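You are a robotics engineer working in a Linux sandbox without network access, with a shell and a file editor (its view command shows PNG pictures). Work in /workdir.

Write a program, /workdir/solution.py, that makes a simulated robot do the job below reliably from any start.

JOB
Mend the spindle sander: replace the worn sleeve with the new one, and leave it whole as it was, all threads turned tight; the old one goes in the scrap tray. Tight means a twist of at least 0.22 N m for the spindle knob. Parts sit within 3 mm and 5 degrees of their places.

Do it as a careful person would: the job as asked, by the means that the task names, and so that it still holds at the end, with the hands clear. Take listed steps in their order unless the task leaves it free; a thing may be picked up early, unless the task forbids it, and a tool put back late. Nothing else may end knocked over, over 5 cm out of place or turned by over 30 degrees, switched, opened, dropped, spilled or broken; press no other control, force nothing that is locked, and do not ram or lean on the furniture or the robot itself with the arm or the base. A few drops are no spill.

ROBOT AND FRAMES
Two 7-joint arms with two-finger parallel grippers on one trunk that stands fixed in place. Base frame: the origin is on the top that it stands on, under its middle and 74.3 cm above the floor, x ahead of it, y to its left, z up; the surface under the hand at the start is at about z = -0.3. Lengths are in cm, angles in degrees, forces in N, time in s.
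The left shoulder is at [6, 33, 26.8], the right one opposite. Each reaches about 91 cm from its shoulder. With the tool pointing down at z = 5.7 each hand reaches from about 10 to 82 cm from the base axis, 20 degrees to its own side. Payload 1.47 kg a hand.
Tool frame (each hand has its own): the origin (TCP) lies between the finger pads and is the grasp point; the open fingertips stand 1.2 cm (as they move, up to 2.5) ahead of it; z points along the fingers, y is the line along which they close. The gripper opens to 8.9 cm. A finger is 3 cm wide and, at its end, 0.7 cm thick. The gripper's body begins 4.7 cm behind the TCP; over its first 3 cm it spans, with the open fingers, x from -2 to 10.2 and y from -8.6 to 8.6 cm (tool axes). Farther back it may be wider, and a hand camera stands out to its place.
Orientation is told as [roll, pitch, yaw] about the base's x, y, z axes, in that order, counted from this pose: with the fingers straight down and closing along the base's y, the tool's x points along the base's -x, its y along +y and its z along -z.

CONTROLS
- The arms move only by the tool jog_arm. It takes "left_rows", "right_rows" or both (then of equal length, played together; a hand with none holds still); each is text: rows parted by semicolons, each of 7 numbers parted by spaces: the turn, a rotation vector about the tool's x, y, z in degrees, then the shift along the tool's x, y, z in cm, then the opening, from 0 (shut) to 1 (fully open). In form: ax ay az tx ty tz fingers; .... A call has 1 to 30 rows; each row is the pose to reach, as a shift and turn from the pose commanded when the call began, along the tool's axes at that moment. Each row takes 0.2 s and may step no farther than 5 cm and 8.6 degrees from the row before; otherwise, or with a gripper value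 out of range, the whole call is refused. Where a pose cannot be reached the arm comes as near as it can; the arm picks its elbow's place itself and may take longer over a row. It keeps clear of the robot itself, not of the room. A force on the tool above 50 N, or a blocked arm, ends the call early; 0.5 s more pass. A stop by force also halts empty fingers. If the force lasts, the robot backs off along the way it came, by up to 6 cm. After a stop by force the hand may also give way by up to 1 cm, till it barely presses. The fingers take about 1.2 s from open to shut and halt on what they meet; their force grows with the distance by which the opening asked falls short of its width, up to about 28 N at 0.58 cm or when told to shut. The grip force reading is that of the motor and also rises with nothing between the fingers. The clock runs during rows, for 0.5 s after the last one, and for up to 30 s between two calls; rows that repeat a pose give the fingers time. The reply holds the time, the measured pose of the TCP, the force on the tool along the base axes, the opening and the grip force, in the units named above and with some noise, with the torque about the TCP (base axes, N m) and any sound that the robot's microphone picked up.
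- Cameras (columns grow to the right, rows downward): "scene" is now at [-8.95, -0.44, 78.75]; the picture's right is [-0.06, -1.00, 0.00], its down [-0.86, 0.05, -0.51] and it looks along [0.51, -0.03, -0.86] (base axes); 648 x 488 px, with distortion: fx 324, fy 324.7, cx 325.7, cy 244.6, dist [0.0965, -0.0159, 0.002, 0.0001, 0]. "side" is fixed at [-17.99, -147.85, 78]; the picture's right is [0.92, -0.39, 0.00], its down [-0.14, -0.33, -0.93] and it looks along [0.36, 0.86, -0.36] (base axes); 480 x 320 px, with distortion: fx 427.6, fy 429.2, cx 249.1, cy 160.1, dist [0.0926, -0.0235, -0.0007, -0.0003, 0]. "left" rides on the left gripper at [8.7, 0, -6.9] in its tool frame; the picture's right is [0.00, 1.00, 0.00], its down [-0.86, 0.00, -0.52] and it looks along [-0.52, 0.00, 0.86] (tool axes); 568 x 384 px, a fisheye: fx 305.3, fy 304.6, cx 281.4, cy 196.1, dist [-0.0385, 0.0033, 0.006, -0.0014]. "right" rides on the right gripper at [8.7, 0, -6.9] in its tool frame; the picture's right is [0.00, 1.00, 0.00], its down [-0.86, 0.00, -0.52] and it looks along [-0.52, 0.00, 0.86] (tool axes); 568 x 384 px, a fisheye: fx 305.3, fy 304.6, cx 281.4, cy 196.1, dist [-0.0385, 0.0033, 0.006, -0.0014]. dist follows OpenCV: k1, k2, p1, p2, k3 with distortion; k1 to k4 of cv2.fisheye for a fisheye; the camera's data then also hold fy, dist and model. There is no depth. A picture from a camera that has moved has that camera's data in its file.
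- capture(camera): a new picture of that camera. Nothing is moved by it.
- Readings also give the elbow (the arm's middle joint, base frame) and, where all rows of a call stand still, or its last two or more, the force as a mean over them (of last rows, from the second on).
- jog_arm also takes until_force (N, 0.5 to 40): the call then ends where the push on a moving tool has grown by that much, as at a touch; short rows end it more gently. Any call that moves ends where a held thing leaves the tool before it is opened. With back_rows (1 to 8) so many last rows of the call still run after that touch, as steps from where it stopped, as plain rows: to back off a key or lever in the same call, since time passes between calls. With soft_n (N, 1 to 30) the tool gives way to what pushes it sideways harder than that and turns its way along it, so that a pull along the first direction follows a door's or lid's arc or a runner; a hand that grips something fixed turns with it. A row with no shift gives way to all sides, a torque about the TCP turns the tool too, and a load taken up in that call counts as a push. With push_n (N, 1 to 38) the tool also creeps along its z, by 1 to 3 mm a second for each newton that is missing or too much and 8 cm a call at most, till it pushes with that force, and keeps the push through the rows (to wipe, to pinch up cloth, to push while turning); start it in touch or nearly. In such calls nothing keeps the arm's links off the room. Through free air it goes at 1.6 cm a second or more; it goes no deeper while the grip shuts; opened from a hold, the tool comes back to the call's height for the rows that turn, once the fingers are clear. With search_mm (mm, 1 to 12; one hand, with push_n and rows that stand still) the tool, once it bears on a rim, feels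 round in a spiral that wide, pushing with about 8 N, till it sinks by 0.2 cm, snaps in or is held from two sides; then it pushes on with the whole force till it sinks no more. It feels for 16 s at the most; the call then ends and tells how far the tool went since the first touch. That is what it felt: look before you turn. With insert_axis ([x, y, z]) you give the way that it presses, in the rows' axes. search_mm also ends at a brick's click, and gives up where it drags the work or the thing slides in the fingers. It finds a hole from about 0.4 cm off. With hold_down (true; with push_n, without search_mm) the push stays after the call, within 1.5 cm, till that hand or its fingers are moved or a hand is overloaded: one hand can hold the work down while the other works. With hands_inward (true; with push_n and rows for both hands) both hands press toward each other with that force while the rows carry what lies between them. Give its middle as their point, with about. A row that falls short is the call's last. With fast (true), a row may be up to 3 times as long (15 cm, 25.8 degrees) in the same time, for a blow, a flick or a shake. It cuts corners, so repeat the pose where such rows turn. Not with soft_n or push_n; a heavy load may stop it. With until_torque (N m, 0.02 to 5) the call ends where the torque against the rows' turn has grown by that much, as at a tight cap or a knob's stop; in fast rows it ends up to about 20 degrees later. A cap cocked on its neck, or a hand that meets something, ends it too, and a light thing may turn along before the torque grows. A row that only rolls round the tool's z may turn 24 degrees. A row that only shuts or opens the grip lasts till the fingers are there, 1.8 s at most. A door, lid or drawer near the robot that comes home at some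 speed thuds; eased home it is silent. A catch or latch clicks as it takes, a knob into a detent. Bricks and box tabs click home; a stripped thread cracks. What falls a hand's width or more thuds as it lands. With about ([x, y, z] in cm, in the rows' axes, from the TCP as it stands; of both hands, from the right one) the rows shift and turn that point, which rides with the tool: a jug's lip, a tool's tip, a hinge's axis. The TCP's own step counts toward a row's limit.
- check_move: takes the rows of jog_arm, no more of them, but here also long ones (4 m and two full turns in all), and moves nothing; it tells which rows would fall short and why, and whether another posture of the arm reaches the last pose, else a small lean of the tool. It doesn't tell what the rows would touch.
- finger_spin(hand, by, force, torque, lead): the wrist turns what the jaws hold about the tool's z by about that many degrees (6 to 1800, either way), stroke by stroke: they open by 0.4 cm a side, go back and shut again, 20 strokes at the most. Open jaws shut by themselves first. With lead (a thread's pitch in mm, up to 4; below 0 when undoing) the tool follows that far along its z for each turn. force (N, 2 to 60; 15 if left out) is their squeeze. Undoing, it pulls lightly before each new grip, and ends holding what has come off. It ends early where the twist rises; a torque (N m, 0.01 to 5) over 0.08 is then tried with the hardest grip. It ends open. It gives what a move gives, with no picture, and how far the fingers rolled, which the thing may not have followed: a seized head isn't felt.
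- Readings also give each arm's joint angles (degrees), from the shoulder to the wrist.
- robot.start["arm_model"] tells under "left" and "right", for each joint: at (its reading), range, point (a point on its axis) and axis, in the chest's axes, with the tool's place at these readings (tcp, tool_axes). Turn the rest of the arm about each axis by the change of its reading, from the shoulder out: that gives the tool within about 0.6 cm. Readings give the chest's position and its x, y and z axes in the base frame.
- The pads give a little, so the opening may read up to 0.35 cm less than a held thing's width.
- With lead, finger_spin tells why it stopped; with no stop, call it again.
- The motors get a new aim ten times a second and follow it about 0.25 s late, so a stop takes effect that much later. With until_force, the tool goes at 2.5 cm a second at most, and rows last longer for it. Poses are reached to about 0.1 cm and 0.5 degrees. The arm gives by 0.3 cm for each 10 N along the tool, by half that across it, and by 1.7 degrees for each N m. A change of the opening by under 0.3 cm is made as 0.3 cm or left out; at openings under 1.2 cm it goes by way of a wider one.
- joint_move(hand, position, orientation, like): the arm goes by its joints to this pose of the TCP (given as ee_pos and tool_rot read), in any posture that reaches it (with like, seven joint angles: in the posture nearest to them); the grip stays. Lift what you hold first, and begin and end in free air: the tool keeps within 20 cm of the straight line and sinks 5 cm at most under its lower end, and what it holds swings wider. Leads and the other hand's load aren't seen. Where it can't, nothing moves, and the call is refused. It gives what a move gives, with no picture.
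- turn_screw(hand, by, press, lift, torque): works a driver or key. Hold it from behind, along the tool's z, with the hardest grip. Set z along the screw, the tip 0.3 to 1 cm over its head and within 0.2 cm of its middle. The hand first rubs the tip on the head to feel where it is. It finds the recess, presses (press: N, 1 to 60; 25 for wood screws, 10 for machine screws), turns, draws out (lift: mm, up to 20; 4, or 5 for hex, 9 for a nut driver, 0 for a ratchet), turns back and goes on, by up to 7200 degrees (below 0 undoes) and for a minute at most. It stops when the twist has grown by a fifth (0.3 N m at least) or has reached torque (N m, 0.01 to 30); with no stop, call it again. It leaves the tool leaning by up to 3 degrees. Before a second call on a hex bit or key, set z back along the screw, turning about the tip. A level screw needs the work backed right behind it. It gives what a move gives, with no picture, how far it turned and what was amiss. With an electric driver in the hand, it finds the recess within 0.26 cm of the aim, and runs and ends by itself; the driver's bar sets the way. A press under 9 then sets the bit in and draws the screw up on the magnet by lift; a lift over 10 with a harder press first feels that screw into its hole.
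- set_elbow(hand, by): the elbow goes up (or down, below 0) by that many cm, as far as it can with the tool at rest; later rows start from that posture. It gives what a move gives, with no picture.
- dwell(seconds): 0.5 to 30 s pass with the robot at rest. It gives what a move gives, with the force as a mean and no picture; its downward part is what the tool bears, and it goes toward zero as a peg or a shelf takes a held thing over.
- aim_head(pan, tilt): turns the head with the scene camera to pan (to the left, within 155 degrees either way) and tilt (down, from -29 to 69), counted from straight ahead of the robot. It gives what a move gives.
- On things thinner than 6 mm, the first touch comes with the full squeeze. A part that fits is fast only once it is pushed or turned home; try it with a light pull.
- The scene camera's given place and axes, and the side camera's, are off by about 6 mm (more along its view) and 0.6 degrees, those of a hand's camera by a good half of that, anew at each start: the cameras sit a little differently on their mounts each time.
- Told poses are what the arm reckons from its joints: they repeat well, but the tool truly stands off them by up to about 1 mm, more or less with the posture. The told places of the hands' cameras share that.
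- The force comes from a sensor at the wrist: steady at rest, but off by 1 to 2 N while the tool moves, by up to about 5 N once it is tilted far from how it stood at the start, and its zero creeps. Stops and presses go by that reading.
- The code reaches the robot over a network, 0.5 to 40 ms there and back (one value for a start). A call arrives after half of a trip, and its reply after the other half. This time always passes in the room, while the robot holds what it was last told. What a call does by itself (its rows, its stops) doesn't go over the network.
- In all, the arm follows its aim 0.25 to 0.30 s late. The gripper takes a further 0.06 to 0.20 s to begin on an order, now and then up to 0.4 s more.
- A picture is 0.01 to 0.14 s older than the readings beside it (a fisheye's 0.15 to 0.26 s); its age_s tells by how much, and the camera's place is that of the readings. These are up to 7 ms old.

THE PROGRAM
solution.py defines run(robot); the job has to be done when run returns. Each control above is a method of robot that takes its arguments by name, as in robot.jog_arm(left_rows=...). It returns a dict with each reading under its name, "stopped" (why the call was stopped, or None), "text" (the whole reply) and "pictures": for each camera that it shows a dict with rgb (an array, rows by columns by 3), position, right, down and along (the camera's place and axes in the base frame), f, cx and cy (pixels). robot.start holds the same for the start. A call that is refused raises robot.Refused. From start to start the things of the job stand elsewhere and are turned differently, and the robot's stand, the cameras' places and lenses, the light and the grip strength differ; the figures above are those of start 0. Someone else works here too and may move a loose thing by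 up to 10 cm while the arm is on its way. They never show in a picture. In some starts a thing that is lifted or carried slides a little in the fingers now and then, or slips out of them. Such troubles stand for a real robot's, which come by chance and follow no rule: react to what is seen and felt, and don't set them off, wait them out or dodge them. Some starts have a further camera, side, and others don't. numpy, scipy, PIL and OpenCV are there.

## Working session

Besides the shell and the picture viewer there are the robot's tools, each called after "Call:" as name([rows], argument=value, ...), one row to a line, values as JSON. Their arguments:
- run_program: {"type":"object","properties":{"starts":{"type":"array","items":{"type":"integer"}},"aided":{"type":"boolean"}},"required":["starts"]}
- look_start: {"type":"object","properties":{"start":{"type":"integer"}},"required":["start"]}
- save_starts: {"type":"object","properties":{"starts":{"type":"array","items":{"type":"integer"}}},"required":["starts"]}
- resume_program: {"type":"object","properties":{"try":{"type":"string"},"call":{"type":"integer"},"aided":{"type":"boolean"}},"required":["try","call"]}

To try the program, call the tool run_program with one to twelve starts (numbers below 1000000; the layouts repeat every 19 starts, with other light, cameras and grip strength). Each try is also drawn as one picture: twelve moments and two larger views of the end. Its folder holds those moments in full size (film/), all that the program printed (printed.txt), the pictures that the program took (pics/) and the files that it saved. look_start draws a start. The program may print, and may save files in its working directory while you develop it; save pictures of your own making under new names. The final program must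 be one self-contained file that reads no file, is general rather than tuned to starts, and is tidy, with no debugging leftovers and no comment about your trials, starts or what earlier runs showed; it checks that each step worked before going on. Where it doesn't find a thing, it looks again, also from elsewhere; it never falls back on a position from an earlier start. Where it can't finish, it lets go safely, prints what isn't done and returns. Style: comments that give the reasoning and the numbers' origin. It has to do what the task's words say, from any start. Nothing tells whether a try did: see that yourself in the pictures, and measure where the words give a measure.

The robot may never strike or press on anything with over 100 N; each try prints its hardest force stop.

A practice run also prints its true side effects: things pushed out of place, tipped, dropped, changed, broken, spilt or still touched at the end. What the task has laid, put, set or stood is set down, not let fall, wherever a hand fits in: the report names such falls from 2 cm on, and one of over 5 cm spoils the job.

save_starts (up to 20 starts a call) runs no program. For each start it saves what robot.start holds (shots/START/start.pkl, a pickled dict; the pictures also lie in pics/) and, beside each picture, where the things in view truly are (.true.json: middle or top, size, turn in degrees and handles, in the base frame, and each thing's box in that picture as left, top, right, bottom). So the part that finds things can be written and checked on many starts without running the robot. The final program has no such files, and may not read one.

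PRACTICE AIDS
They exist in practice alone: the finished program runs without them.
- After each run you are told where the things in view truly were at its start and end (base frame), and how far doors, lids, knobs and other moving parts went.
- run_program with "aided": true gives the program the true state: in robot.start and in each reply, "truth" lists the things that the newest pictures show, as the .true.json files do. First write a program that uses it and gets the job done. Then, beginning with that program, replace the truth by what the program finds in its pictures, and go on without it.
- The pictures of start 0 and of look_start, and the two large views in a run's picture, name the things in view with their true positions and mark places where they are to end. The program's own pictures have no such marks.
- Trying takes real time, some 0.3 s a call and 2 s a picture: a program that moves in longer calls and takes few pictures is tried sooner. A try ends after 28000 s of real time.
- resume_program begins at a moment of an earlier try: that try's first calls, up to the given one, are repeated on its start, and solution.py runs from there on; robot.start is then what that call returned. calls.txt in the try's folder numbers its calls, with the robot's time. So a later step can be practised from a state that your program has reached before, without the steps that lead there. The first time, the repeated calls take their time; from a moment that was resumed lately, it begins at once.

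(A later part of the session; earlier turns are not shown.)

View /workdir/tmp/m.png

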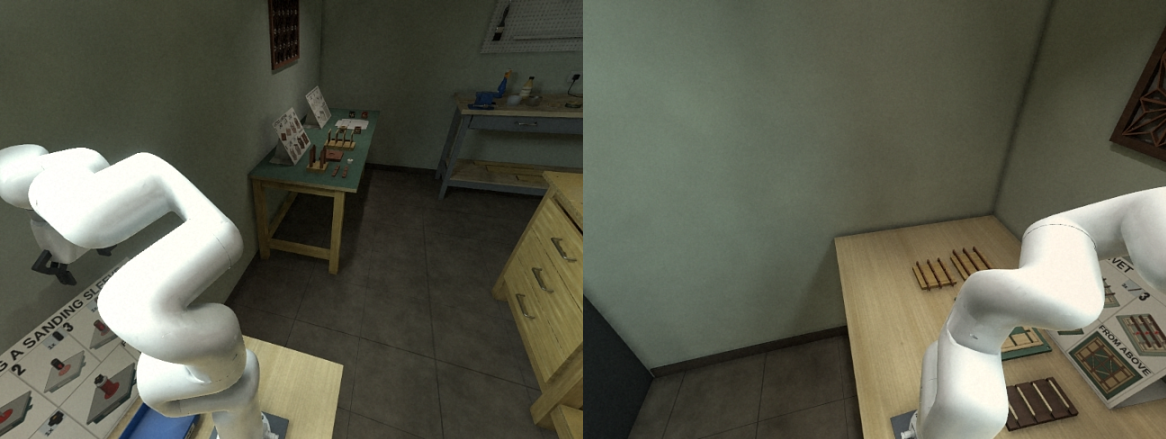

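```bash
cd /workdir && cat dev/build.sh dev/ed.py && cat dev/p1_vision.py
```

```text
#!/bin/bash
# build.sh [extra files appended]
cd /workdir; cat dev/p1_vision.py dev/p2_world.py dev/p3_hand.py dev/p4_job.py > dev/sol.py
cat dev/sol.py "$@" > solution.py
def sub(f,a,b):
    p='/workdir/dev/'+{'1':'p1_vision.py','2':'p2_world.py','3':'p3_hand.py','4':'p4_job.py','h':'harness.py'}[str(f)]
    s=open(p).read(); assert s.count(a)==1,(s.count(a),a); open(p,'w').write(s.replace(a,b))
def span(f,a,z,b):
    p='/workdir/dev/'+{'1':'p1_vision.py','2':'p2_world.py','3':'p3_hand.py','4':'p4_job.py','h':'harness.py'}[str(f)]
    s=open(p).read(); assert s.count(a)==1,(s.count(a),a); i=s.index(a); j=s.index(z,i+1) if z else len(s); open(p,'w').write(s[:i]+b+s[j:])
"""Change the sleeve of a spindle sander.

The stack on the spindle is, from below: rubber drum with the sleeve round it, washer, star knob.
One hand unscrews the knob, lays knob and washer aside, stands the worn sleeve in the scrap tray,
slides the new one over the drum, puts washer and knob back and tightens the knob.

Every part is found by fitting its outline to pictures of the hand's camera: before it is gripped,
again in the fingers, and once more after it is let go. Lengths are in cm, angles in degrees.
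"""
import cv2
import numpy as np
from scipy import ndimage
from scipy.optimize import least_squares
from scipy.spatial.transform import Rotation

# Sizes of the things, measured in pictures rectified to their planes. Heights are over the bench.
PLATE_HALF = np.array([8.8, 9.8])   # the sander's steel table, front to back and side to side
PLATE_TOP = 4.6
RING_R, RING_TOP = 3.55, 4.7        # the red throat ring round the spindle
DRUM_TOP = 12.2
STUD_TOP = 13.8
KNOB_TOP = 15.6
PITCH = 0.125                       # an M8 right-hand thread
TRAY_HALF = np.array([6.8, 6.3])
TRAY_FLOOR, TRAY_RIM = 0.4, 4.0
# The loose parts have their origin at half their height.
SLEEVE_R, BORE_R, SLEEVE_HALF = 2.04, 1.88, 3.8
WASHER_R, WASHER_HALF = 2.36, 0.45
KNOB_R, LOBE_DEPTH, HUB_R, BRASS_R, KNOB_HALF = 1.92, 0.54, 0.89, 0.58, 1.25
KNOB_HEAD = (-0.14, 1.18)           # lower and upper edge of the lobed head

TALLEST = 28.0                      # nothing on the bench is higher; the leaflets stand 26.5

REACH = (19.0, 64.0)                # level distance from the shoulder at which a hand can point down

# How far a pose may be off its guess: three shifts and three turns.
ON_FLOOR = (0.4, 0.4, 0.02, 0.01, 0.01, 8.0)    # base axes: what lies on a floor can only slide
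ON_SPINDLE = (0.02, 0.02, 0.02, 0.01, 0.01, 8.0)
AS_GRIPPED = (0.05, 0.05, 0.001, 0.01, 0.01, 4.0)   # tool axes: at the height at which it was taken
SLID = (0.3, 0.05, 0.3, 0.01, 0.15, 4.0)            # tool axes: moved along the pads

UP = np.array([0.0, 0.0, 1.0])


def turn(axis, degrees):
    return Rotation.from_euler(axis, degrees, degrees=True).as_matrix()


def unit(v):
    return v / (np.linalg.norm(v, axis=-1, keepdims=True) + 1e-12)


def bearing(v):
    return np.degrees(np.arctan2(v[1], v[0]))


def heading(degrees):
    return np.array([np.cos(np.radians(degrees)), np.sin(np.radians(degrees)), 0.0])


def wrap(degrees, period=360.0):
    return (degrees + period / 2) % period - period / 2


def apart(a, b):
    """Level distance between two points."""
    return np.hypot(a[0] - b[0], a[1] - b[1])


def ramp(x, zero, one):
    return np.clip((x - zero) / (one - zero), 0.0, 1.0)


# ------------------------------------------------------------------------------------ pictures

class View:
    """A picture with its camera. Colours are taken relative to the wood of the bench, which fills
    much of every picture and so cancels the camera's exposure and colour cast."""

    def __init__(self, picture, mount=np.zeros(6)):
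        self.picture = picture
        self.set_mount(mount)
        rgb = picture["rgb"].astype(np.float32)
        log = np.log(cv2.GaussianBlur(rgb, (0, 0), 1.0) + 10)   # the 10 calms the grain in the dark
        tone = np.dstack([log[..., 0] - log[..., 1], log[..., 1] - log[..., 2], log.mean(axis=2)])
        woody = (np.abs(tone[..., 0] - 0.15) < 0.25) & (np.abs(tone[..., 1] - 0.38) < 0.24)
        woody &= tone[..., 2] > np.percentile(tone[..., 2], 45)
        wood = np.median(tone[woody], axis=0) if woody.sum() > 500 else np.array([0.1, 0.25, 4.9])
        self.red, self.yellow, self.light = np.moveaxis(tone - wood, 2, 0).astype(np.float32)
        self.colour = cv2.GaussianBlur(rgb, (0, 0), 0.6) / np.exp(wood[2], dtype=np.float32)
        self.hidden = np.zeros(rgb.shape[:2], np.float32)       # 1 where the hand's own fingers are
        self.masks = {}

    def set_mount(self, mount):
        """Correct the told camera pose by a shift and a rotation vector in the camera's axes."""
        told = np.column_stack([self.picture[k] for k in ("right", "down", "along")])
        self.eye = self.picture["position"] + told @ mount[:3]
        self.axes = told @ Rotation.from_rotvec(mount[3:], degrees=True).as_matrix()

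    def project(self, points):
        pic, k = self.picture, self.picture["dist"]
        q = (points - self.eye) @ self.axes
        depth = np.maximum(q[..., 2], 1e-3)
        x, y = q[..., 0] / depth, q[..., 1] / depth
        r = np.hypot(x, y) + 1e-9
        if pic["model"] == "fisheye":
            t = np.arctan(r)
            scale = t * (1 + t * t * np.polyval(k[3::-1], t * t)) / r
            u, v = x * scale, y * scale
        else:
            r2 = np.minimum(r * r, 4.0)     # beyond the picture's corners the polynomial folds back
            scale = 1 + r2 * (k[0] + r2 * (k[1] + r2 * k[4]))
            u = x * scale + 2 * k[2] * x * y + k[3] * (r2 + 2 * x * x)
            v = y * scale + k[2] * (r2 + 2 * y * y) + 2 * k[3] * x * y
        return np.stack([pic["f"] * u + pic["cx"], pic["fy"] * v + pic["cy"]], axis=-1)

    def sample(self, image, points, outside=0.0):
        """The image's values where the points appear."""
        pixels = np.moveaxis(self.project(points), -1, 0)[::-1]
        if image.ndim == 2:
            return ndimage.map_coordinates(image, pixels, order=1, cval=outside)
        return np.stack([ndimage.map_coordinates(image[..., c], pixels, order=1, mode="nearest")
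                         for c in range(3)], axis=-1)

    def shows(self, points):
        return self.sample(self.hidden, points, outside=1.0) < 0.5

    def hide(self, corners):
        cv2.fillConvexPoly(self.hidden, cv2.convexHull(self.project(corners).astype(np.int32)), 1.0)

    def mask(self, name):
        """How well each pixel has a material's colour, from 0 to 1. The ramps lie between these
        (red, yellow, light) tones: wood (0, 0, 0), paper (-0.05, -0.13, 0), steel (-0.11, -0.24, 0.2), ring (0.6, -0.2,
        -0.7), new sleeve (0.75, 0.15, -1.2), worn sleeve (0.15, -0.12, -1.2), knob (-0.12, -0.24,
        -0.5 to -1.7), brass (0.1, 0.7, any), tray (-0.55, -0.7, -0.3)."""
        if name not in self.masks:
            red, yellow, light = self.red, self.yellow, self.light
            self.masks[name] = {
                "wood": lambda: (ramp(abs(red), 0.22, 0.14) * ramp(abs(yellow - 0.06), 0.14, 0.11)
                                 * ramp(light, -1.0, -0.8)),
                "steel": lambda: (ramp(yellow, -0.06, -0.17) * ramp(abs(red + 0.1), 0.25, 0.12)
                                  * ramp(light, -1.2, -0.8)),
                "ring": lambda: ramp(red, 0.2, 0.45) * ramp(yellow, 0.02, -0.08),
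                "new": lambda: ramp(red, 0.3, 0.55) * ramp(yellow, -0.14, -0.04),
                "worn": lambda: ramp(light, -0.45, -0.85) * ramp(red, -0.1, 0.0) * ramp(red, 0.7, 0.55),
                "knob": lambda: (ramp(light + 2 * yellow, -0.5, -0.85) * ramp(light, -0.1, -0.35)
                                 * ramp(abs(red + 0.1), 0.25, 0.12)),
                "brass": lambda: ramp(yellow, 0.05, 0.3) * ramp(red, 0.45, 0.3),
                "hollow": lambda: ramp(light, -0.3, -1.5),
                "tray": lambda: ramp(red + yellow, -0.55, -0.9),
            }[name]() * (1 - self.hidden)
        return self.masks[name]


# -------------------------------------------------------------------------------------- shapes

# The mix of R, G and B that falls most surely from a material to what lies round it, and how much
# any change of colour counts: the washer mirrors its surroundings, the red sleeve stands in a red ring.
EDGE_MIX = {"ring": (1, -1, 0, 0), "new": (1, -1, 0, 0.4), "brass": (0.5, 0.5, -1, 0), "tray": (-1, 0, 1, 0),
            "worn": (-0.3, -0.4, -0.3, 0), "knob": (-0.6, -0.4, 0, 0), "hollow": (-0.4, -0.4, -0.2, 0),
            "steel": (0, 0, 0, 1)}


def circle(radius, count=48):
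    angle = (np.arange(count) + 0.5) * 2 * np.pi / count
    radius = radius(angle) if callable(radius) else radius
    return np.column_stack([radius * np.cos(angle), radius * np.sin(angle), np.zeros(count)])


def rectangle(half, per_side=14):
    corners = np.array([[1, 1, 0], [-1, 1, 0], [-1, -1, 0], [1, -1, 0], [1, 1, 0]]) * [*half, 0]
    part = np.linspace(0.08, 0.92, per_side)[:, None]
    return np.vstack([a + part * (b - a) for a, b in zip(corners, corners[1:])])


def edge(points, along, outward, eye, material):
    """Edge points, each with the direction in which the eye sees across the edge, outward."""
    across = unit(np.cross(along, points - eye))
    across *= np.where(np.sum(across * outward, axis=1) < 0, -1, 1)[:, None]
    return points, across, np.full(len(points), material, dtype=object)


def only(edges, keep):
    return tuple(column[keep] for column in edges)


def joined(edges):
    return tuple(np.concatenate(column) for column in zip(*edges))


def tangents(loop):
    return unit(np.roll(loop, -1, axis=0) - np.roll(loop, 1, axis=0))


def face(loop, z, eye, material):
    along = tangents(loop)
    return edge(loop + z * UP, along, np.cross(along, UP), eye, material)


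def prism(loop, low, high, eye, material, rims):
    """The edges of an upright prism. rims(end seen, wall seen) picks the stretches of its rims."""
    along = tangents(loop)
    outward = np.cross(along, UP)
    facing = np.sum(outward * (eye - loop), axis=1)
    edges = []
    for z, normal in ((low, -UP), (high, UP)):
        keep = rims((eye - z * UP) @ normal > 0, facing > 0)
        away = np.where(facing[:, None] > 0, normal, outward)
        edges.append(edge(loop[keep] + z * UP, along[keep], away[keep], eye, material))
    count = max(1, int((high - low) / 0.45))
    levels = (low + (np.arange(count) + 0.5) * (high - low) / count)[:, None] * UP
    for i in np.flatnonzero(facing * np.roll(facing, 1) < 0):
        share = facing[i] / (facing[i] - facing[i - 1])
        edges.append(edge(loop[i] + share * (loop[i - 1] - loop[i]) + levels, UP, outward[i], eye, material))
    return edges


def sleeve_shape(material):
    """The outer wall as far as it is seen, and the dark bore behind the near half of the pale rim."""
    def shape(eye):
        edges = prism(circle(SLEEVE_R), -SLEEVE_HALF, SLEEVE_HALF, eye, material, lambda end, wall: wall)
        if abs(eye[2]) - SLEEVE_HALF > 0.25 * np.linalg.norm(eye):
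            bore = face(circle(BORE_R), np.copysign(SLEEVE_HALF, eye[2]), eye, "hollow")
            edges.append(only(bore, bore[0][:, :2] @ unit(eye[:2]) > -0.6))
        return edges
    return shape


def washer_shape(eye):
    return prism(circle(WASHER_R, 64), -WASHER_HALF, WASHER_HALF, eye, "steel", np.logical_or)


def lobes(angle):
    return KNOB_R - LOBE_DEPTH * (1 - np.cos(5 * angle)) / 2


def knob_shape(eye):
    """Outline of the five-lobed head on its hub (a lobe points along x), and the brass insert."""
    edges = joined(prism(circle(lobes, 60), *KNOB_HEAD, eye, "knob", np.logical_xor)
                   + prism(circle(HUB_R, 24), -KNOB_HALF, KNOB_HEAD[0], eye, "knob", np.logical_xor))
    # Black on black shows nothing: keep an edge only if the ray just outside it misses the knob.
    points, across, _ = edges
    ray = (points + 0.1 * across)[:, None] + np.linspace(-3, 3, 25)[:, None] * unit(points - eye)[:, None]
    x, y, z = np.moveaxis(ray, 2, 0)
    hit = (abs(z) < KNOB_HALF) & (np.hypot(x, y) < np.where(z > KNOB_HEAD[0], lobes(np.arctan2(y, x)), HUB_R))
    brass = [face(circle(BRASS_R, 24), KNOB_HALF, eye, "brass")] if unit(eye)[2] > 0.35 else []
    return [only(edges, ~hit.any(axis=1))] + brass


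def ring_edge(eye):
    """The red ring as far as the stack doesn't cover it. The sander's origin is on the bench."""
    ring = face(circle(RING_R, 72), RING_TOP, eye, "ring")
    at_washer = ring[0] + (eye - ring[0]) * (DRUM_TOP - RING_TOP) / (eye[2] - RING_TOP)
    return only(ring, (np.hypot(*at_washer[:, :2].T) > WASHER_R + 0.4) & (ring[0][:, :2] @ unit(eye[:2]) > -1.5))


def sander_shape(eye):
    return [ring_edge(eye), face(rectangle(PLATE_HALF), PLATE_TOP, eye, "steel")]


def spindle_marks(eye):
    """Two sharp circles on the spindle's axis, 11 cm apart in height."""
    return [ring_edge(eye), face(circle(BRASS_R, 36), KNOB_TOP, eye, "brass")]


def tray_shape(eye):
    return prism(rectangle(TRAY_HALF), 0.0, TRAY_RIM, eye, "tray", np.logical_xor)[:2]


# ------------------------------------------------------------------------------------- fitting

def outline(view, shape, rot, pos):
    """A shape's edges in its own axes, as this view would see them."""
    return joined(shape((view.eye - pos) @ rot))


def best_pose(views, shape, poses, shifts, band):
    """Of all poses, each with all shifts, the one that best has the shape's colour just inside
    its outline (by band) and not just outside. Returns the score, from 0 to 1, and the pose."""
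    best = (-np.inf, None, None)
    for rot, pos in poses:
        total, seen, count = np.zeros(len(shifts)), np.zeros(len(shifts)), 0
        for view in views:
            points, across, material = outline(view, shape, rot, pos)
            points, across = points @ rot.T + pos + shifts[:, None], across @ rot.T
            count += len(material)
            for name in set(material):
                at, step = points[:, material == name], band * across[material == name]
                shown = view.shows(at + step) & view.shows(at - step)
                fall = view.sample(view.mask(name), at - step) - view.sample(view.mask(name), at + step)
                if name == "steel":     # steel on steel shows only as a step in brightness
                    jump = view.sample(view.light, at - step) - view.sample(view.light, at + step)
                    fall = np.maximum(fall, ramp(abs(jump), 0.08, 0.4))
                total += (fall * shown).sum(axis=1)
                seen += shown.sum(axis=1)
        score = total / np.maximum(seen, 0.6 * count)
        if score.max() > best[0]:
            best = (score.max(), rot, pos + shifts[score.argmax()])
    return best


def grid(reach, step, first=(1, 0, 0), second=(0, 1, 0)):
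    steps = np.arange(-round(reach / step), round(reach / step) + 1) * step
    return (steps[:, None, None] * np.array(first) + steps[:, None] * np.array(second)).reshape(-1, 3)


def trace(view, shape, rot, pos, reach):
    """Seek the picture's edge across each edge point. Gives the points that have one, the planes
    through the camera in which they lie (in its axes), and how many points were in sight."""
    points, across, material = outline(view, shape, rot, pos)
    at, across = points @ rot.T + pos, across @ rot.T
    pixel = np.linalg.norm(at - view.eye, axis=1, keepdims=True) / view.picture["f"]
    half = int(max(2 * reach / pixel.mean(), 4)) + 2
    offsets = np.arange(-half, half + 1) * 0.5                  # in pixels
    along = unit(np.cross(across, at - view.eye)) * pixel
    lines = at[:, None] + offsets[:, None] * (across * pixel)[:, None]
    profile = np.mean([view.sample(view.colour, lines + s * along[:, None]) for s in (-1.2, 0, 1.2)], axis=0)
    fall = profile[:, :-4] - profile[:, 4:]
    mix = np.array([EDGE_MIX[name] for name in material], float)[:, None]
    change = np.hypot(fall.mean(axis=2), 1.5 * (fall[..., 0] - fall[..., 2]))
    strength = np.maximum(np.sum(fall * mix[..., :3], axis=2), change * mix[..., 3])
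    peak = strength[:, 1:-1].argmax(axis=1) + 1
    before, top, after = (strength[np.arange(len(peak)), peak + s] for s in (-1, 0, 1))
    offset = offsets[peak + 2] + 0.25 * (before - after) / np.minimum(before - 2 * top + after, -1e-9)
    shown = view.shows(at + 2 * pixel * across) & view.shows(at - 2 * pixel * across)
    # Grain makes steps of about 1 % of the wood's brightness; an edge has to stand out from that.
    good = shown & (top > 0.025) & (top >= before) & (top >= after)
    planes = unit(np.cross(along, at + offset[:, None] * pixel * across - view.eye)) @ view.axes
    return points[good], planes[good], max(shown.sum(), 0.5 * len(shown))


def fit(views, shape, pose_of, spread, reaches=(0.3, 0.15, 0.08)):
    """Refine pose_of(x) from x = 0 until the outline lies on the pictures' edges; spread says how
    far each unknown is expected from 0. Returns x and the share of the outline that is confirmed."""
    def misses(x):
        rot, pos = pose_of(x)
        return np.concatenate([
            np.sum(unit(points @ rot.T + pos - view.eye) @ view.axes * planes, axis=1) * view.picture["f"]
            for view, (points, planes, _) in zip(views, traces)])

    def cost(x):
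        miss = misses(x)    # in pixels; Cauchy's loss lets stray edges count for little
        return np.concatenate([np.sign(miss) * np.sqrt(np.log1p((miss / 0.7) ** 2)), x / spread])

    x = np.zeros(len(spread))
    for reach in reaches:
        traces = [trace(view, shape, *pose_of(x), reach) for view in views]
        x = least_squares(cost, x, x_scale=spread, xtol=1e-4, ftol=1e-5).x
    return x, np.sum(abs(misses(x)) < 1.2) / sum(count for _, _, count in traces)


def refine(view, shape, rot, pos, spread, frame=np.eye(3), reaches=(0.3, 0.15, 0.08)):
    """Fit a pose; spread holds three shifts and three turns in the given frame's axes."""
    def pose_of(x):
        return Rotation.from_rotvec(frame @ x[3:], degrees=True).as_matrix() @ rot, pos + frame @ x[:3]

    x, support = fit([view], shape, pose_of, np.array(spread), reaches)
    return (support, *pose_of(x))


def spots(view, material, z, size, middle, reach, count):
    """Places on the level z, within reach of middle, that have a patch of the material about
    size across with little of it round about; the likeliest first."""
    step = 0.5
    places = grid(reach + size, step) + [middle[0], middle[1], z]
    side = int(np.sqrt(len(places)))
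    plan = view.sample(view.mask(material), places).reshape(side, side)
    width = size / step
    score = cv2.GaussianBlur(plan, (0, 0), 0.25 * width) - cv2.GaussianBlur(plan, (0, 0), 0.6 * width)
    peaks = np.flatnonzero((score == ndimage.maximum_filter(score, int(width))) & (score > 0.1))
    peaks = [i for i in peaks[np.argsort(-score.ravel()[peaks])] if apart(places[i], middle) <= reach]
    return [places[i] for i in peaks[:count]]
```

```bash
cd /workdir && cat dev/p2_world.py
```

```text
# ------------------------------------------------------------------------- things and the bench

def solid(*rims):
    """Points on the rims of a body, from (loop, height) pairs."""
    return np.vstack([loop + z * UP for loop, z in rims])


class Thing:
    """Something to be found in pictures. full_match is what its outline scores in a clear view (not
    all of its edges part two colours); patch is the height and size of its patch of colour; rests
    lists the ways it can lie, as (tilt, the headings that look different)."""

    def __init__(self, name, shape, material, full_match, patch, body, rests):
        self.name, self.shape, self.material, self.full_match = name, shape, material, full_match
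        self.patch, self.body, self.rests = patch, body, rests
        self.rot, self.pos = np.eye(3), None    # where it was last seen

    def covers(self, points, margin=0.0):
        """Which points lie over or under the thing's bounding box."""
        if self.pos is None:
            return np.zeros(np.shape(points)[:-1], bool)
        local = (points - self.pos) @ self.rot
        return np.all(abs(local[..., :2]) < self.body[:, :2].max(axis=0) + margin, axis=-1)


class Part(Thing):
    """A part of the stack. It is gripped at grip_height on its axis, where it is width across, by
    asking for the opening squeeze. Its foot belongs at seat and enters the spindle at mouth."""

    def __init__(self, *looks, grip_height, width, squeeze, seat, mouth, reversible=True, seated=True):
        super().__init__(*looks)
        self.grip_height, self.width, self.squeeze = grip_height, width, squeeze
        self.seat, self.mouth, self.reversible, self.seated = seat, mouth, reversible, seated
        self.half = self.body[:, 2].max()

    def upright(self):
        return self.rot[2, 2] > 0.95


def make_sleeve(material, seated):
    # The card tube gives: 3.85 cm holds it with about 7 N; from 16 N on it would pinch the drum.
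    body = solid((circle(SLEEVE_R), -SLEEVE_HALF), (circle(SLEEVE_R), SLEEVE_HALF))
    return Part(material + " sleeve", sleeve_shape(material), material, 0.55, (3.0, 5.0), body,
                [(0, [0]), (90, range(0, 180, 12))],
                grip_height=2.1, width=4.1, squeeze=3.85, seat=PLATE_TOP, mouth=DRUM_TOP, seated=seated)


def make_washer():
    body = solid((circle(WASHER_R), -WASHER_HALF), (circle(WASHER_R), WASHER_HALF))
    return Part("washer", washer_shape, "steel", 0.85, (0.9, 4.7), body, [(0, [0]), (90, range(0, 180, 15))],
                grip_height=0.0, width=4.7, squeeze=0.0, seat=DRUM_TOP, mouth=STUD_TOP)


def make_knob():
    # Tipped over, it rests on its hub and two lobes (56 degrees), on two lobes, or on its head.
    body = solid((circle(HUB_R), -KNOB_HALF), (circle(lobes), KNOB_HEAD[0]), (circle(lobes), KNOB_HALF))
    rests = [(0, range(0, 72, 12)), (-56, range(0, 360, 20)), (-90, range(0, 360, 20)), (180, range(0, 72, 12))]
    return Part("knob", knob_shape, "knob", 0.95, (1.8, 4.2), body, rests,
                grip_height=0.5, width=3.7, squeeze=0.0, seat=KNOB_TOP - 2 * KNOB_HALF, mouth=STUD_TOP)


class Bench:
    """What is known of the bench: its height, the things of the job, and the space that is free."""

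    def __init__(self):
        self.z = 0.0    # the robot stands on this same top; a touch gives the exact height later
        self.sander = Thing("sander", sander_shape, "ring", 0.7, (RING_TOP, 2 * RING_R),
                            solid((rectangle(PLATE_HALF), 0), (rectangle(PLATE_HALF), PLATE_TOP)),
                            [(0, range(0, 180, 10))])
        self.tray = Thing("scrap tray", tray_shape, "tray", 0.4, (2.0, 13.0),
                          solid((rectangle(TRAY_HALF), 0), (rectangle(TRAY_HALF), TRAY_RIM)),
                          [(0, range(0, 180, 10))])
        self.worn, self.new = make_sleeve("worn", True), make_sleeve("new", False)
        self.washer, self.knob = make_washer(), make_knob()
        self.parts = [self.worn, self.new, self.washer, self.knob]
        # Columns 1 cm apart over all that the arms reach, each filled up to where it is seen empty.
        x, y = np.meshgrid(np.arange(0.0, 76), np.arange(-65.0, 66), indexing="ij")
        self.cells = np.dstack([x, y, np.zeros_like(x)])
        self.filled = np.full(x.shape, TALLEST)

    def at(self, columns, points):
        index = np.rint(points - self.cells[0, 0])[..., :2].astype(int)
        return columns[tuple(np.clip(index, 0, np.subtract(columns.shape, 1)).T)]

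    def over_spindle(self, height):
        return np.array([*self.sander.pos[:2], self.z + height])

    def floor(self, pos):
        """The height of what a loose part would lie on at pos."""
        return self.z + (PLATE_TOP if self.sander.covers(pos) else TRAY_FLOOR if self.tray.covers(pos) else 0)

    def carve(self, view):
        """Wherever the camera sees wood, the sander or the tray, the space before them is empty."""
        behind = (view.mask("wood") > 0.5).astype(np.uint8)
        for thing in (self.sander, self.tray):
            if thing.pos is not None and apart(thing.pos, view.eye) < 1.5 * (view.eye[2] - self.z):
                pixels = view.project(thing.body @ thing.rot.T + thing.pos).astype(np.int32)
                cv2.fillConvexPoly(behind, cv2.convexHull(pixels), 1)
        # Close specks, then shrink by what the camera's pose may be off, so thin boards stay.
        behind = cv2.erode(cv2.dilate(behind, np.ones((3, 3))), np.ones((9, 9))) * (1 - view.hidden)
        for level in np.arange(0.0, TALLEST, 1.5):
            higher = self.filled > level
            empty = view.sample(behind, self.cells[higher] + (self.z + level) * UP) > 0.5
            self.filled[higher] = np.where(empty, level, self.filled[higher])

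    def heights(self, without=None):
        """How high each column is filled over the bench, leaving one part out."""
        # The camera can see under a leaning board from its side, so what adjoins it counts as tall.
        tall = ndimage.binary_dilation(self.filled == TALLEST, iterations=5, mask=self.filled > 0)
        heights = np.where(tall, TALLEST, self.filled)
        if without and without.pos is not None:
            heights[apart(np.moveaxis(self.cells, 2, 0), without.pos) < 4.5] = 0
        heights[self.sander.covers(self.cells) & (heights < PLATE_TOP)] = PLATE_TOP
        heights[self.tray.covers(self.cells) & ~self.tray.covers(self.cells, -1.0) & (heights < TRAY_RIM)] = TRAY_RIM
        bodies = [part.body @ part.rot.T + part.pos for part in self.parts
                  if part is not without and part.pos is not None]
        if self.sander.pos is not None:
            bodies.append(circle(SLEEVE_R) + self.over_spindle(STUD_TOP))
        for body in bodies:
            shadow = np.zeros(heights.shape, np.uint8)
            corners = np.rint(body - self.cells[0, 0])[:, 1::-1].astype(np.int32)
            cv2.fillConvexPoly(shadow, cv2.convexHull(corners), 1)
            heights = np.maximum(heights, shadow * (body[:, 2].max() - self.z))
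        return heights

    def depth_gauge(self, without=None):
        """A function that tells how deep points lie in something, with 1 cm to spare sideways."""
        tops = self.z + ndimage.maximum_filter(self.heights(without), 3)
        return lambda points: self.at(tops, points) - points[:, 2]

    def free_place(self, part, hands):
        """A bare place near the spindle with room for the gripper, in easy reach of the hands."""
        heights, cells = self.heights(part), np.moveaxis(self.cells, 2, 0)
        cost = apart(cells, self.sander.pos)
        for free, room in ((heights == 0, 9), (heights < TALLEST, 18)):     # for the fingers, for the camera
            cost -= 50 * np.minimum(ndimage.distance_transform_edt(np.pad(free, 1))[1:-1, 1:-1] / room, 1)
        for hand in hands:
            cost += 10 * np.maximum(abs(apart(cells, hand.shoulder) - np.mean(REACH)) - 18, 0)
        return self.cells[np.unravel_index(cost.argmin(), cost.shape)] + self.z * UP

    def detect(self, view, thing, middle, reach):
        """The pose in which the thing is seen within reach of middle, or None."""
        height, size = thing.patch
        tall = ndimage.minimum_filter(self.filled, 5) == TALLEST
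        places = []
        for level in (0.0, PLATE_TOP) if thing in self.parts else (0.0,):
            for spot in spots(view, thing.material, self.z + level + height, size, middle, reach, 10):
                floor = self.floor(spot) if thing in self.parts else self.z
                # The leaflet shows pictures of the parts: nothing counts where something tall stands.
                if abs(floor - self.z - level) < 1 and not (thing in self.parts and self.at(tall, spot)):
                    places.append(np.array([spot[0], spot[1], floor]))
        best = (0.55 * thing.full_match, None)
        for tilt, headings in thing.rests:
            rots = [turn("z", h) @ turn("y", tilt) for h in headings]
            lift = -(thing.body @ rots[0].T)[:, 2].min() * UP
            for place in places:
                match, *pose = self.match(view, thing, rots, place + lift)
                if match > best[0]:
                    best = (match, pose)
                if best[0] > 0.9 * thing.full_match:
                    return best[1]
        return best[1]

    @staticmethod
    def match(view, thing, rots, pos):
        """Fit the thing near pos, coarse to fine. The match is colour score times outline support."""
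        band = 2.2 * np.linalg.norm(pos - view.eye) / view.picture["f"]     # just over the blur of 2 pixels
        coarse = max(band, 0.35)
        _, rot, pos = best_pose([view], thing.shape, [(rot, pos) for rot in rots], grid(2.5, coarse), coarse)
        support, rot, pos = refine(view, thing.shape, rot, pos, ON_FLOOR, reaches=(1.5 * coarse, coarse, band / 2))
        return support * best_pose([view], thing.shape, [(rot, pos)], np.zeros((1, 3)), band)[0], rot, pos
```

```bash
cd /workdir && cat dev/p3_hand.py
```

```text
# --------------------------------------------------------------------------------------- hands

FULL_OPENING = 8.88
LEANS = (-32.0, 58.0)   # the hand can lean so far at the bench: toward its camera, and away from it


class Trouble(Exception):
    """A step went otherwise than planned. It may work when begun afresh."""


def attitude(yaw, lean):
    """The tool's axes: fingers down, tipped about their closing line (the camera rises), turned."""
    return turn("z", yaw) @ turn("y", lean) @ np.diag([-1.0, 1.0, -1.0])


def raised(pose, by):
    """Poses are (x, y, z, yaw, lean). The yaw isn't wrapped, as it stands for the wrist's angle."""
    return pose + [0, 0, by, 0, 0]


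def line(start, end, step):
    """Poses from after start to end, at most step and 7.5 degrees (of the 8.6 allowed) apart."""
    count = np.ceil(max(np.linalg.norm((end - start)[:3]) / step, np.linalg.norm((end - start)[3:]) / 7.5, 1))
    return np.linspace(start, end, int(count) + 1)[1:]


def placed(points, pose):
    return points @ attitude(*pose[3:]).T + pose[:3]


def fingertip(opening):
    """How far the fingertips stand ahead of the TCP: they swing out on an arc as they shut."""
    return np.interp(opening, [0, 3, 4.7, 6, 7.2, 8.9], [2.43, 2.38, 2.2, 2.0, 1.72, 1.2])


def hull(opening):
    """Points on the outside of fingers, links, body, camera and wrist, in the tool's axes."""
    half, tip = opening / 2, fingertip(opening)
    profile = [(half + 0.7, tip), (half + 1.8, -0.8), (half + 3.2, -2.5), (8.6, -4.7), (4.0, -4.7)]
    fingers = [(x, side * y, z) for x in (-1.5, 0, 1.5) for side in (-1, 1) for y, z in profile]
    camera = [(x, y, -4.7) for x in (4, 6, 8, 10.2) for y in (-2, 0, 2)]
    return np.vstack([fingers, camera, solid(*[(circle(5.0, 12), z) for z in (-9, -14, -19, -24)])])


class Hand:
    def __init__(self, robot, side):
        self.robot, self.side = robot, side
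        self.sign = 1 if side == "left" else -1
        self.shoulder = np.add(robot.start["arm_model"][side]["point"][0], robot.start["chest position"])
        self.mount = np.zeros(6)                # correction of the camera's told pose
        self.load = None                        # the part in the fingers,
        self.load_rot = self.load_pos = None    # and its pose in the tool's axes
        self.read(robot.start)
        self.asked = self.opening
        yaw = bearing(self.rot[:, 1]) - 90
        wrist_yaw = bearing(self.pos - self.shoulder) + 180 + self.wrist
        self.aim = np.array([*self.pos, wrist_yaw + wrap(yaw - wrist_yaw), 0.0])    # the commanded pose
        self.aim_rot = self.rot

    def read(self, reply):
        def value(name):
            return np.array(reply[f"{self.side}_{name}"])

        self.pos, self.opening, self.moment = value("ee_pos"), float(value("opening")), value("moment")
        self.rot = turn("xyz", value("tool_rot")) @ attitude(0, 0)
        self.wrist = self.sign * value("joint angles")[6]       # rises with the yaw, within +-175

    def holds(self):
        """Empty fingers would have gone on to the opening asked."""
        return self.load is not None and self.opening > max(self.asked + 0.08, self.load.width - 0.7)

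    def load_body(self):
        return self.load.body @ self.load_rot.T + self.load_pos

    def body(self):
        return np.vstack([hull(self.opening), self.load_body()]) if self.load else hull(self.opening)

    def foot(self):
        """The middle of the load's lower end."""
        axis = self.rot @ self.load_rot[:, 2]
        return self.pos + self.rot @ self.load_pos - np.copysign(self.load.half, axis[2]) * axis

    def jog(self, rows, end, **options):
        """Play rows that lead to the pose end. True if a touch that was asked for stopped them."""
        text = ";".join(" ".join(f"{v:.4f}" for v in (*row, min(self.asked / FULL_OPENING, 1))) for row in rows)
        reply = self.robot.jog_arm(**{f"{self.side}_rows": text}, **options)
        self.read(reply)
        self.aim, self.aim_rot = np.array(end, float), attitude(*end[3:])
        stopped = reply["stopped"] or ""
        strayed = (np.linalg.norm(self.pos - self.aim[:3]) > 0.8
                   or Rotation.from_matrix(self.aim_rot.T @ self.rot).magnitude() > np.radians(4))
        if stopped or strayed or "push_n" in options:       # the robot now aims at where it is
            self.aim[:3], self.aim_rot = self.pos, self.rot
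            wrist_yaw = bearing(self.pos - self.shoulder) + 180 + self.wrist
            self.aim[3] = wrist_yaw + wrap(bearing(self.rot[:, 1]) - 90 - wrist_yaw)
        if self.load and not self.holds():
            lost, self.load = self.load, None
            lost.pos, lost.seated = self.pos.copy(), False
            raise Trouble(f"the {lost.name} is no longer in the fingers")
        if not options.keys() & {"until_force", "until_torque", "push_n"} and (stopped or strayed):
            raise Trouble(f"the {self.side} hand didn't get where it was sent. {stopped}")
        return bool(stopped) or strayed

    def rows(self, poses):
        return [[*Rotation.from_matrix(self.aim_rot.T @ attitude(*pose[3:])).as_rotvec(degrees=True),
                 *(pose[:3] - self.aim[:3]) @ self.aim_rot] for pose in poses]

    def follow(self, poses, **options):
        # 20 rows of 8 degrees stay under the half turn that a rotation vector can tell.
        for chunk in np.array_split(poses, np.ceil(len(poses) / 20)):
            if self.jog(self.rows(chunk), chunk[-1], **options):
                return True
        return False

    def move(self, pose, step=2.5, **options):
        return self.follow(line(self.aim, pose, step), **options)

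    def arc(self, pose):
        """The level way to a pose round the shoulder, so that it stays within reach."""
        ends = [(apart(p, self.shoulder), bearing(p[:3] - self.shoulder), *p[3:]) for p in (self.aim, pose)]
        count = np.ceil(max(apart(pose, self.aim) / 2.5, np.linalg.norm(pose[3:] - self.aim[3:]) / 7.5, 1))
        return np.array([[*(self.shoulder + radius * heading(angle))[:2], self.aim[2], yaw, lean]
                         for radius, angle, yaw, lean in np.linspace(*ends, int(count) + 1)[1:]])

    def fingers(self, opening):
        self.asked = opening
        self.jog([[0] * 6], self.aim)

    def release(self):
        part, self.load = self.load, None
        if part:
            part.rot, part.pos = self.rot @ self.load_rot, self.pos + self.rot @ self.load_pos
        self.fingers(min(self.opening + 1.4, FULL_OPENING))

    def spin(self, centre, degrees, step, lead=0.0, **options):
        """Turn about the upright through centre, clockwise from above, sinking by lead a turn."""
        angles = np.linspace(0, degrees, int(np.ceil(abs(degrees) / step)) + 1)[1:]
        about = (centre - self.aim[:3]) * [1, 1, 0] @ self.aim_rot
        end = self.aim + [0, 0, -lead * degrees / 360, -degrees, 0]
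        end[:3] += self.aim_rot @ about - attitude(*end[3:]) @ about
        return self.jog([[0, 0, a, 0, 0, lead * a / 360] for a in angles], end, about=about.tolist(), **options)

    def wind_to(self, pose):
        """Turn the open hand back for a new stroke; a row that only rolls may turn 24 degrees."""
        degrees = self.aim[3] - pose[3]
        angles = np.linspace(0, degrees, int(abs(degrees) / 23) + 2)[1:]
        self.jog([[0, 0, a, 0, 0, 0] for a in angles], [*self.aim[:3], *pose[3:]])
        self.move(pose)

    def steady_twist(self):
        """The twist that the work gives back, as the mean of several readings at rest."""
        twists = []
        for _ in range(4):
            self.read(self.robot.dwell(seconds=0.5))
            twists.append(self.moment[2])
        return np.mean(twists)

    def workable_yaw(self, pos, yaw):
        """The same yaw, give or take full turns, at which the wrist is nearest its middle at pos."""
        middle = bearing(pos - self.shoulder) + 180
        return middle + wrap(yaw - middle)

    def may_reach(self, pose):
        """A rough test. The wrist is 25 cm behind the TCP; its angle is known within 25 degrees."""
        wrist = placed(-25 * UP, pose)
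        return (REACH[0] - 2 < apart(wrist, self.shoulder) < REACH[1] + 2
                and abs(pose[3] - bearing(wrist - self.shoulder) - 180) < 150)

    def reaches(self, pose):
        """Ask the robot whether it can come down on a pose from above."""
        way = self.arc(pose)
        way[:, 2] = max(pose[2], KNOB_TOP + 8)
        way = np.vstack([way[::-4][::-1], np.linspace(way[-1], pose, 4)[1:]])
        text = ";".join(" ".join(f"{v:.3f}" for v in (*row, 0.7)) for row in self.rows(way))
        return self.robot.check_move(**{f"{self.side}_rows": text})["text"].startswith("every row is in reach")

    def look(self):
        self.read(self.robot.dwell(seconds=0.5))    # the picture is up to 0.26 s older than its pose
        view = View(self.robot.capture(camera=self.side)["pictures"][self.side], self.mount)
        tip = fingertip(self.opening) + 0.1
        for side in (-1, 1):    # each finger, then its links, as (distance from the pad, z)
            for profile in ([(-0.1, tip), (0.9, tip), (-0.1, -2), (1.6, -2)],
                            [(0.3, -0.8), (1.8, -0.8), (0.3, -5), (5, -5)]):
                corners = [(x, side * (self.opening / 2 + y), z) for x in (-1.7, 1.7) for y, z in profile]
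                view.hide(self.pos + corners @ self.rot.T)
        return view
```

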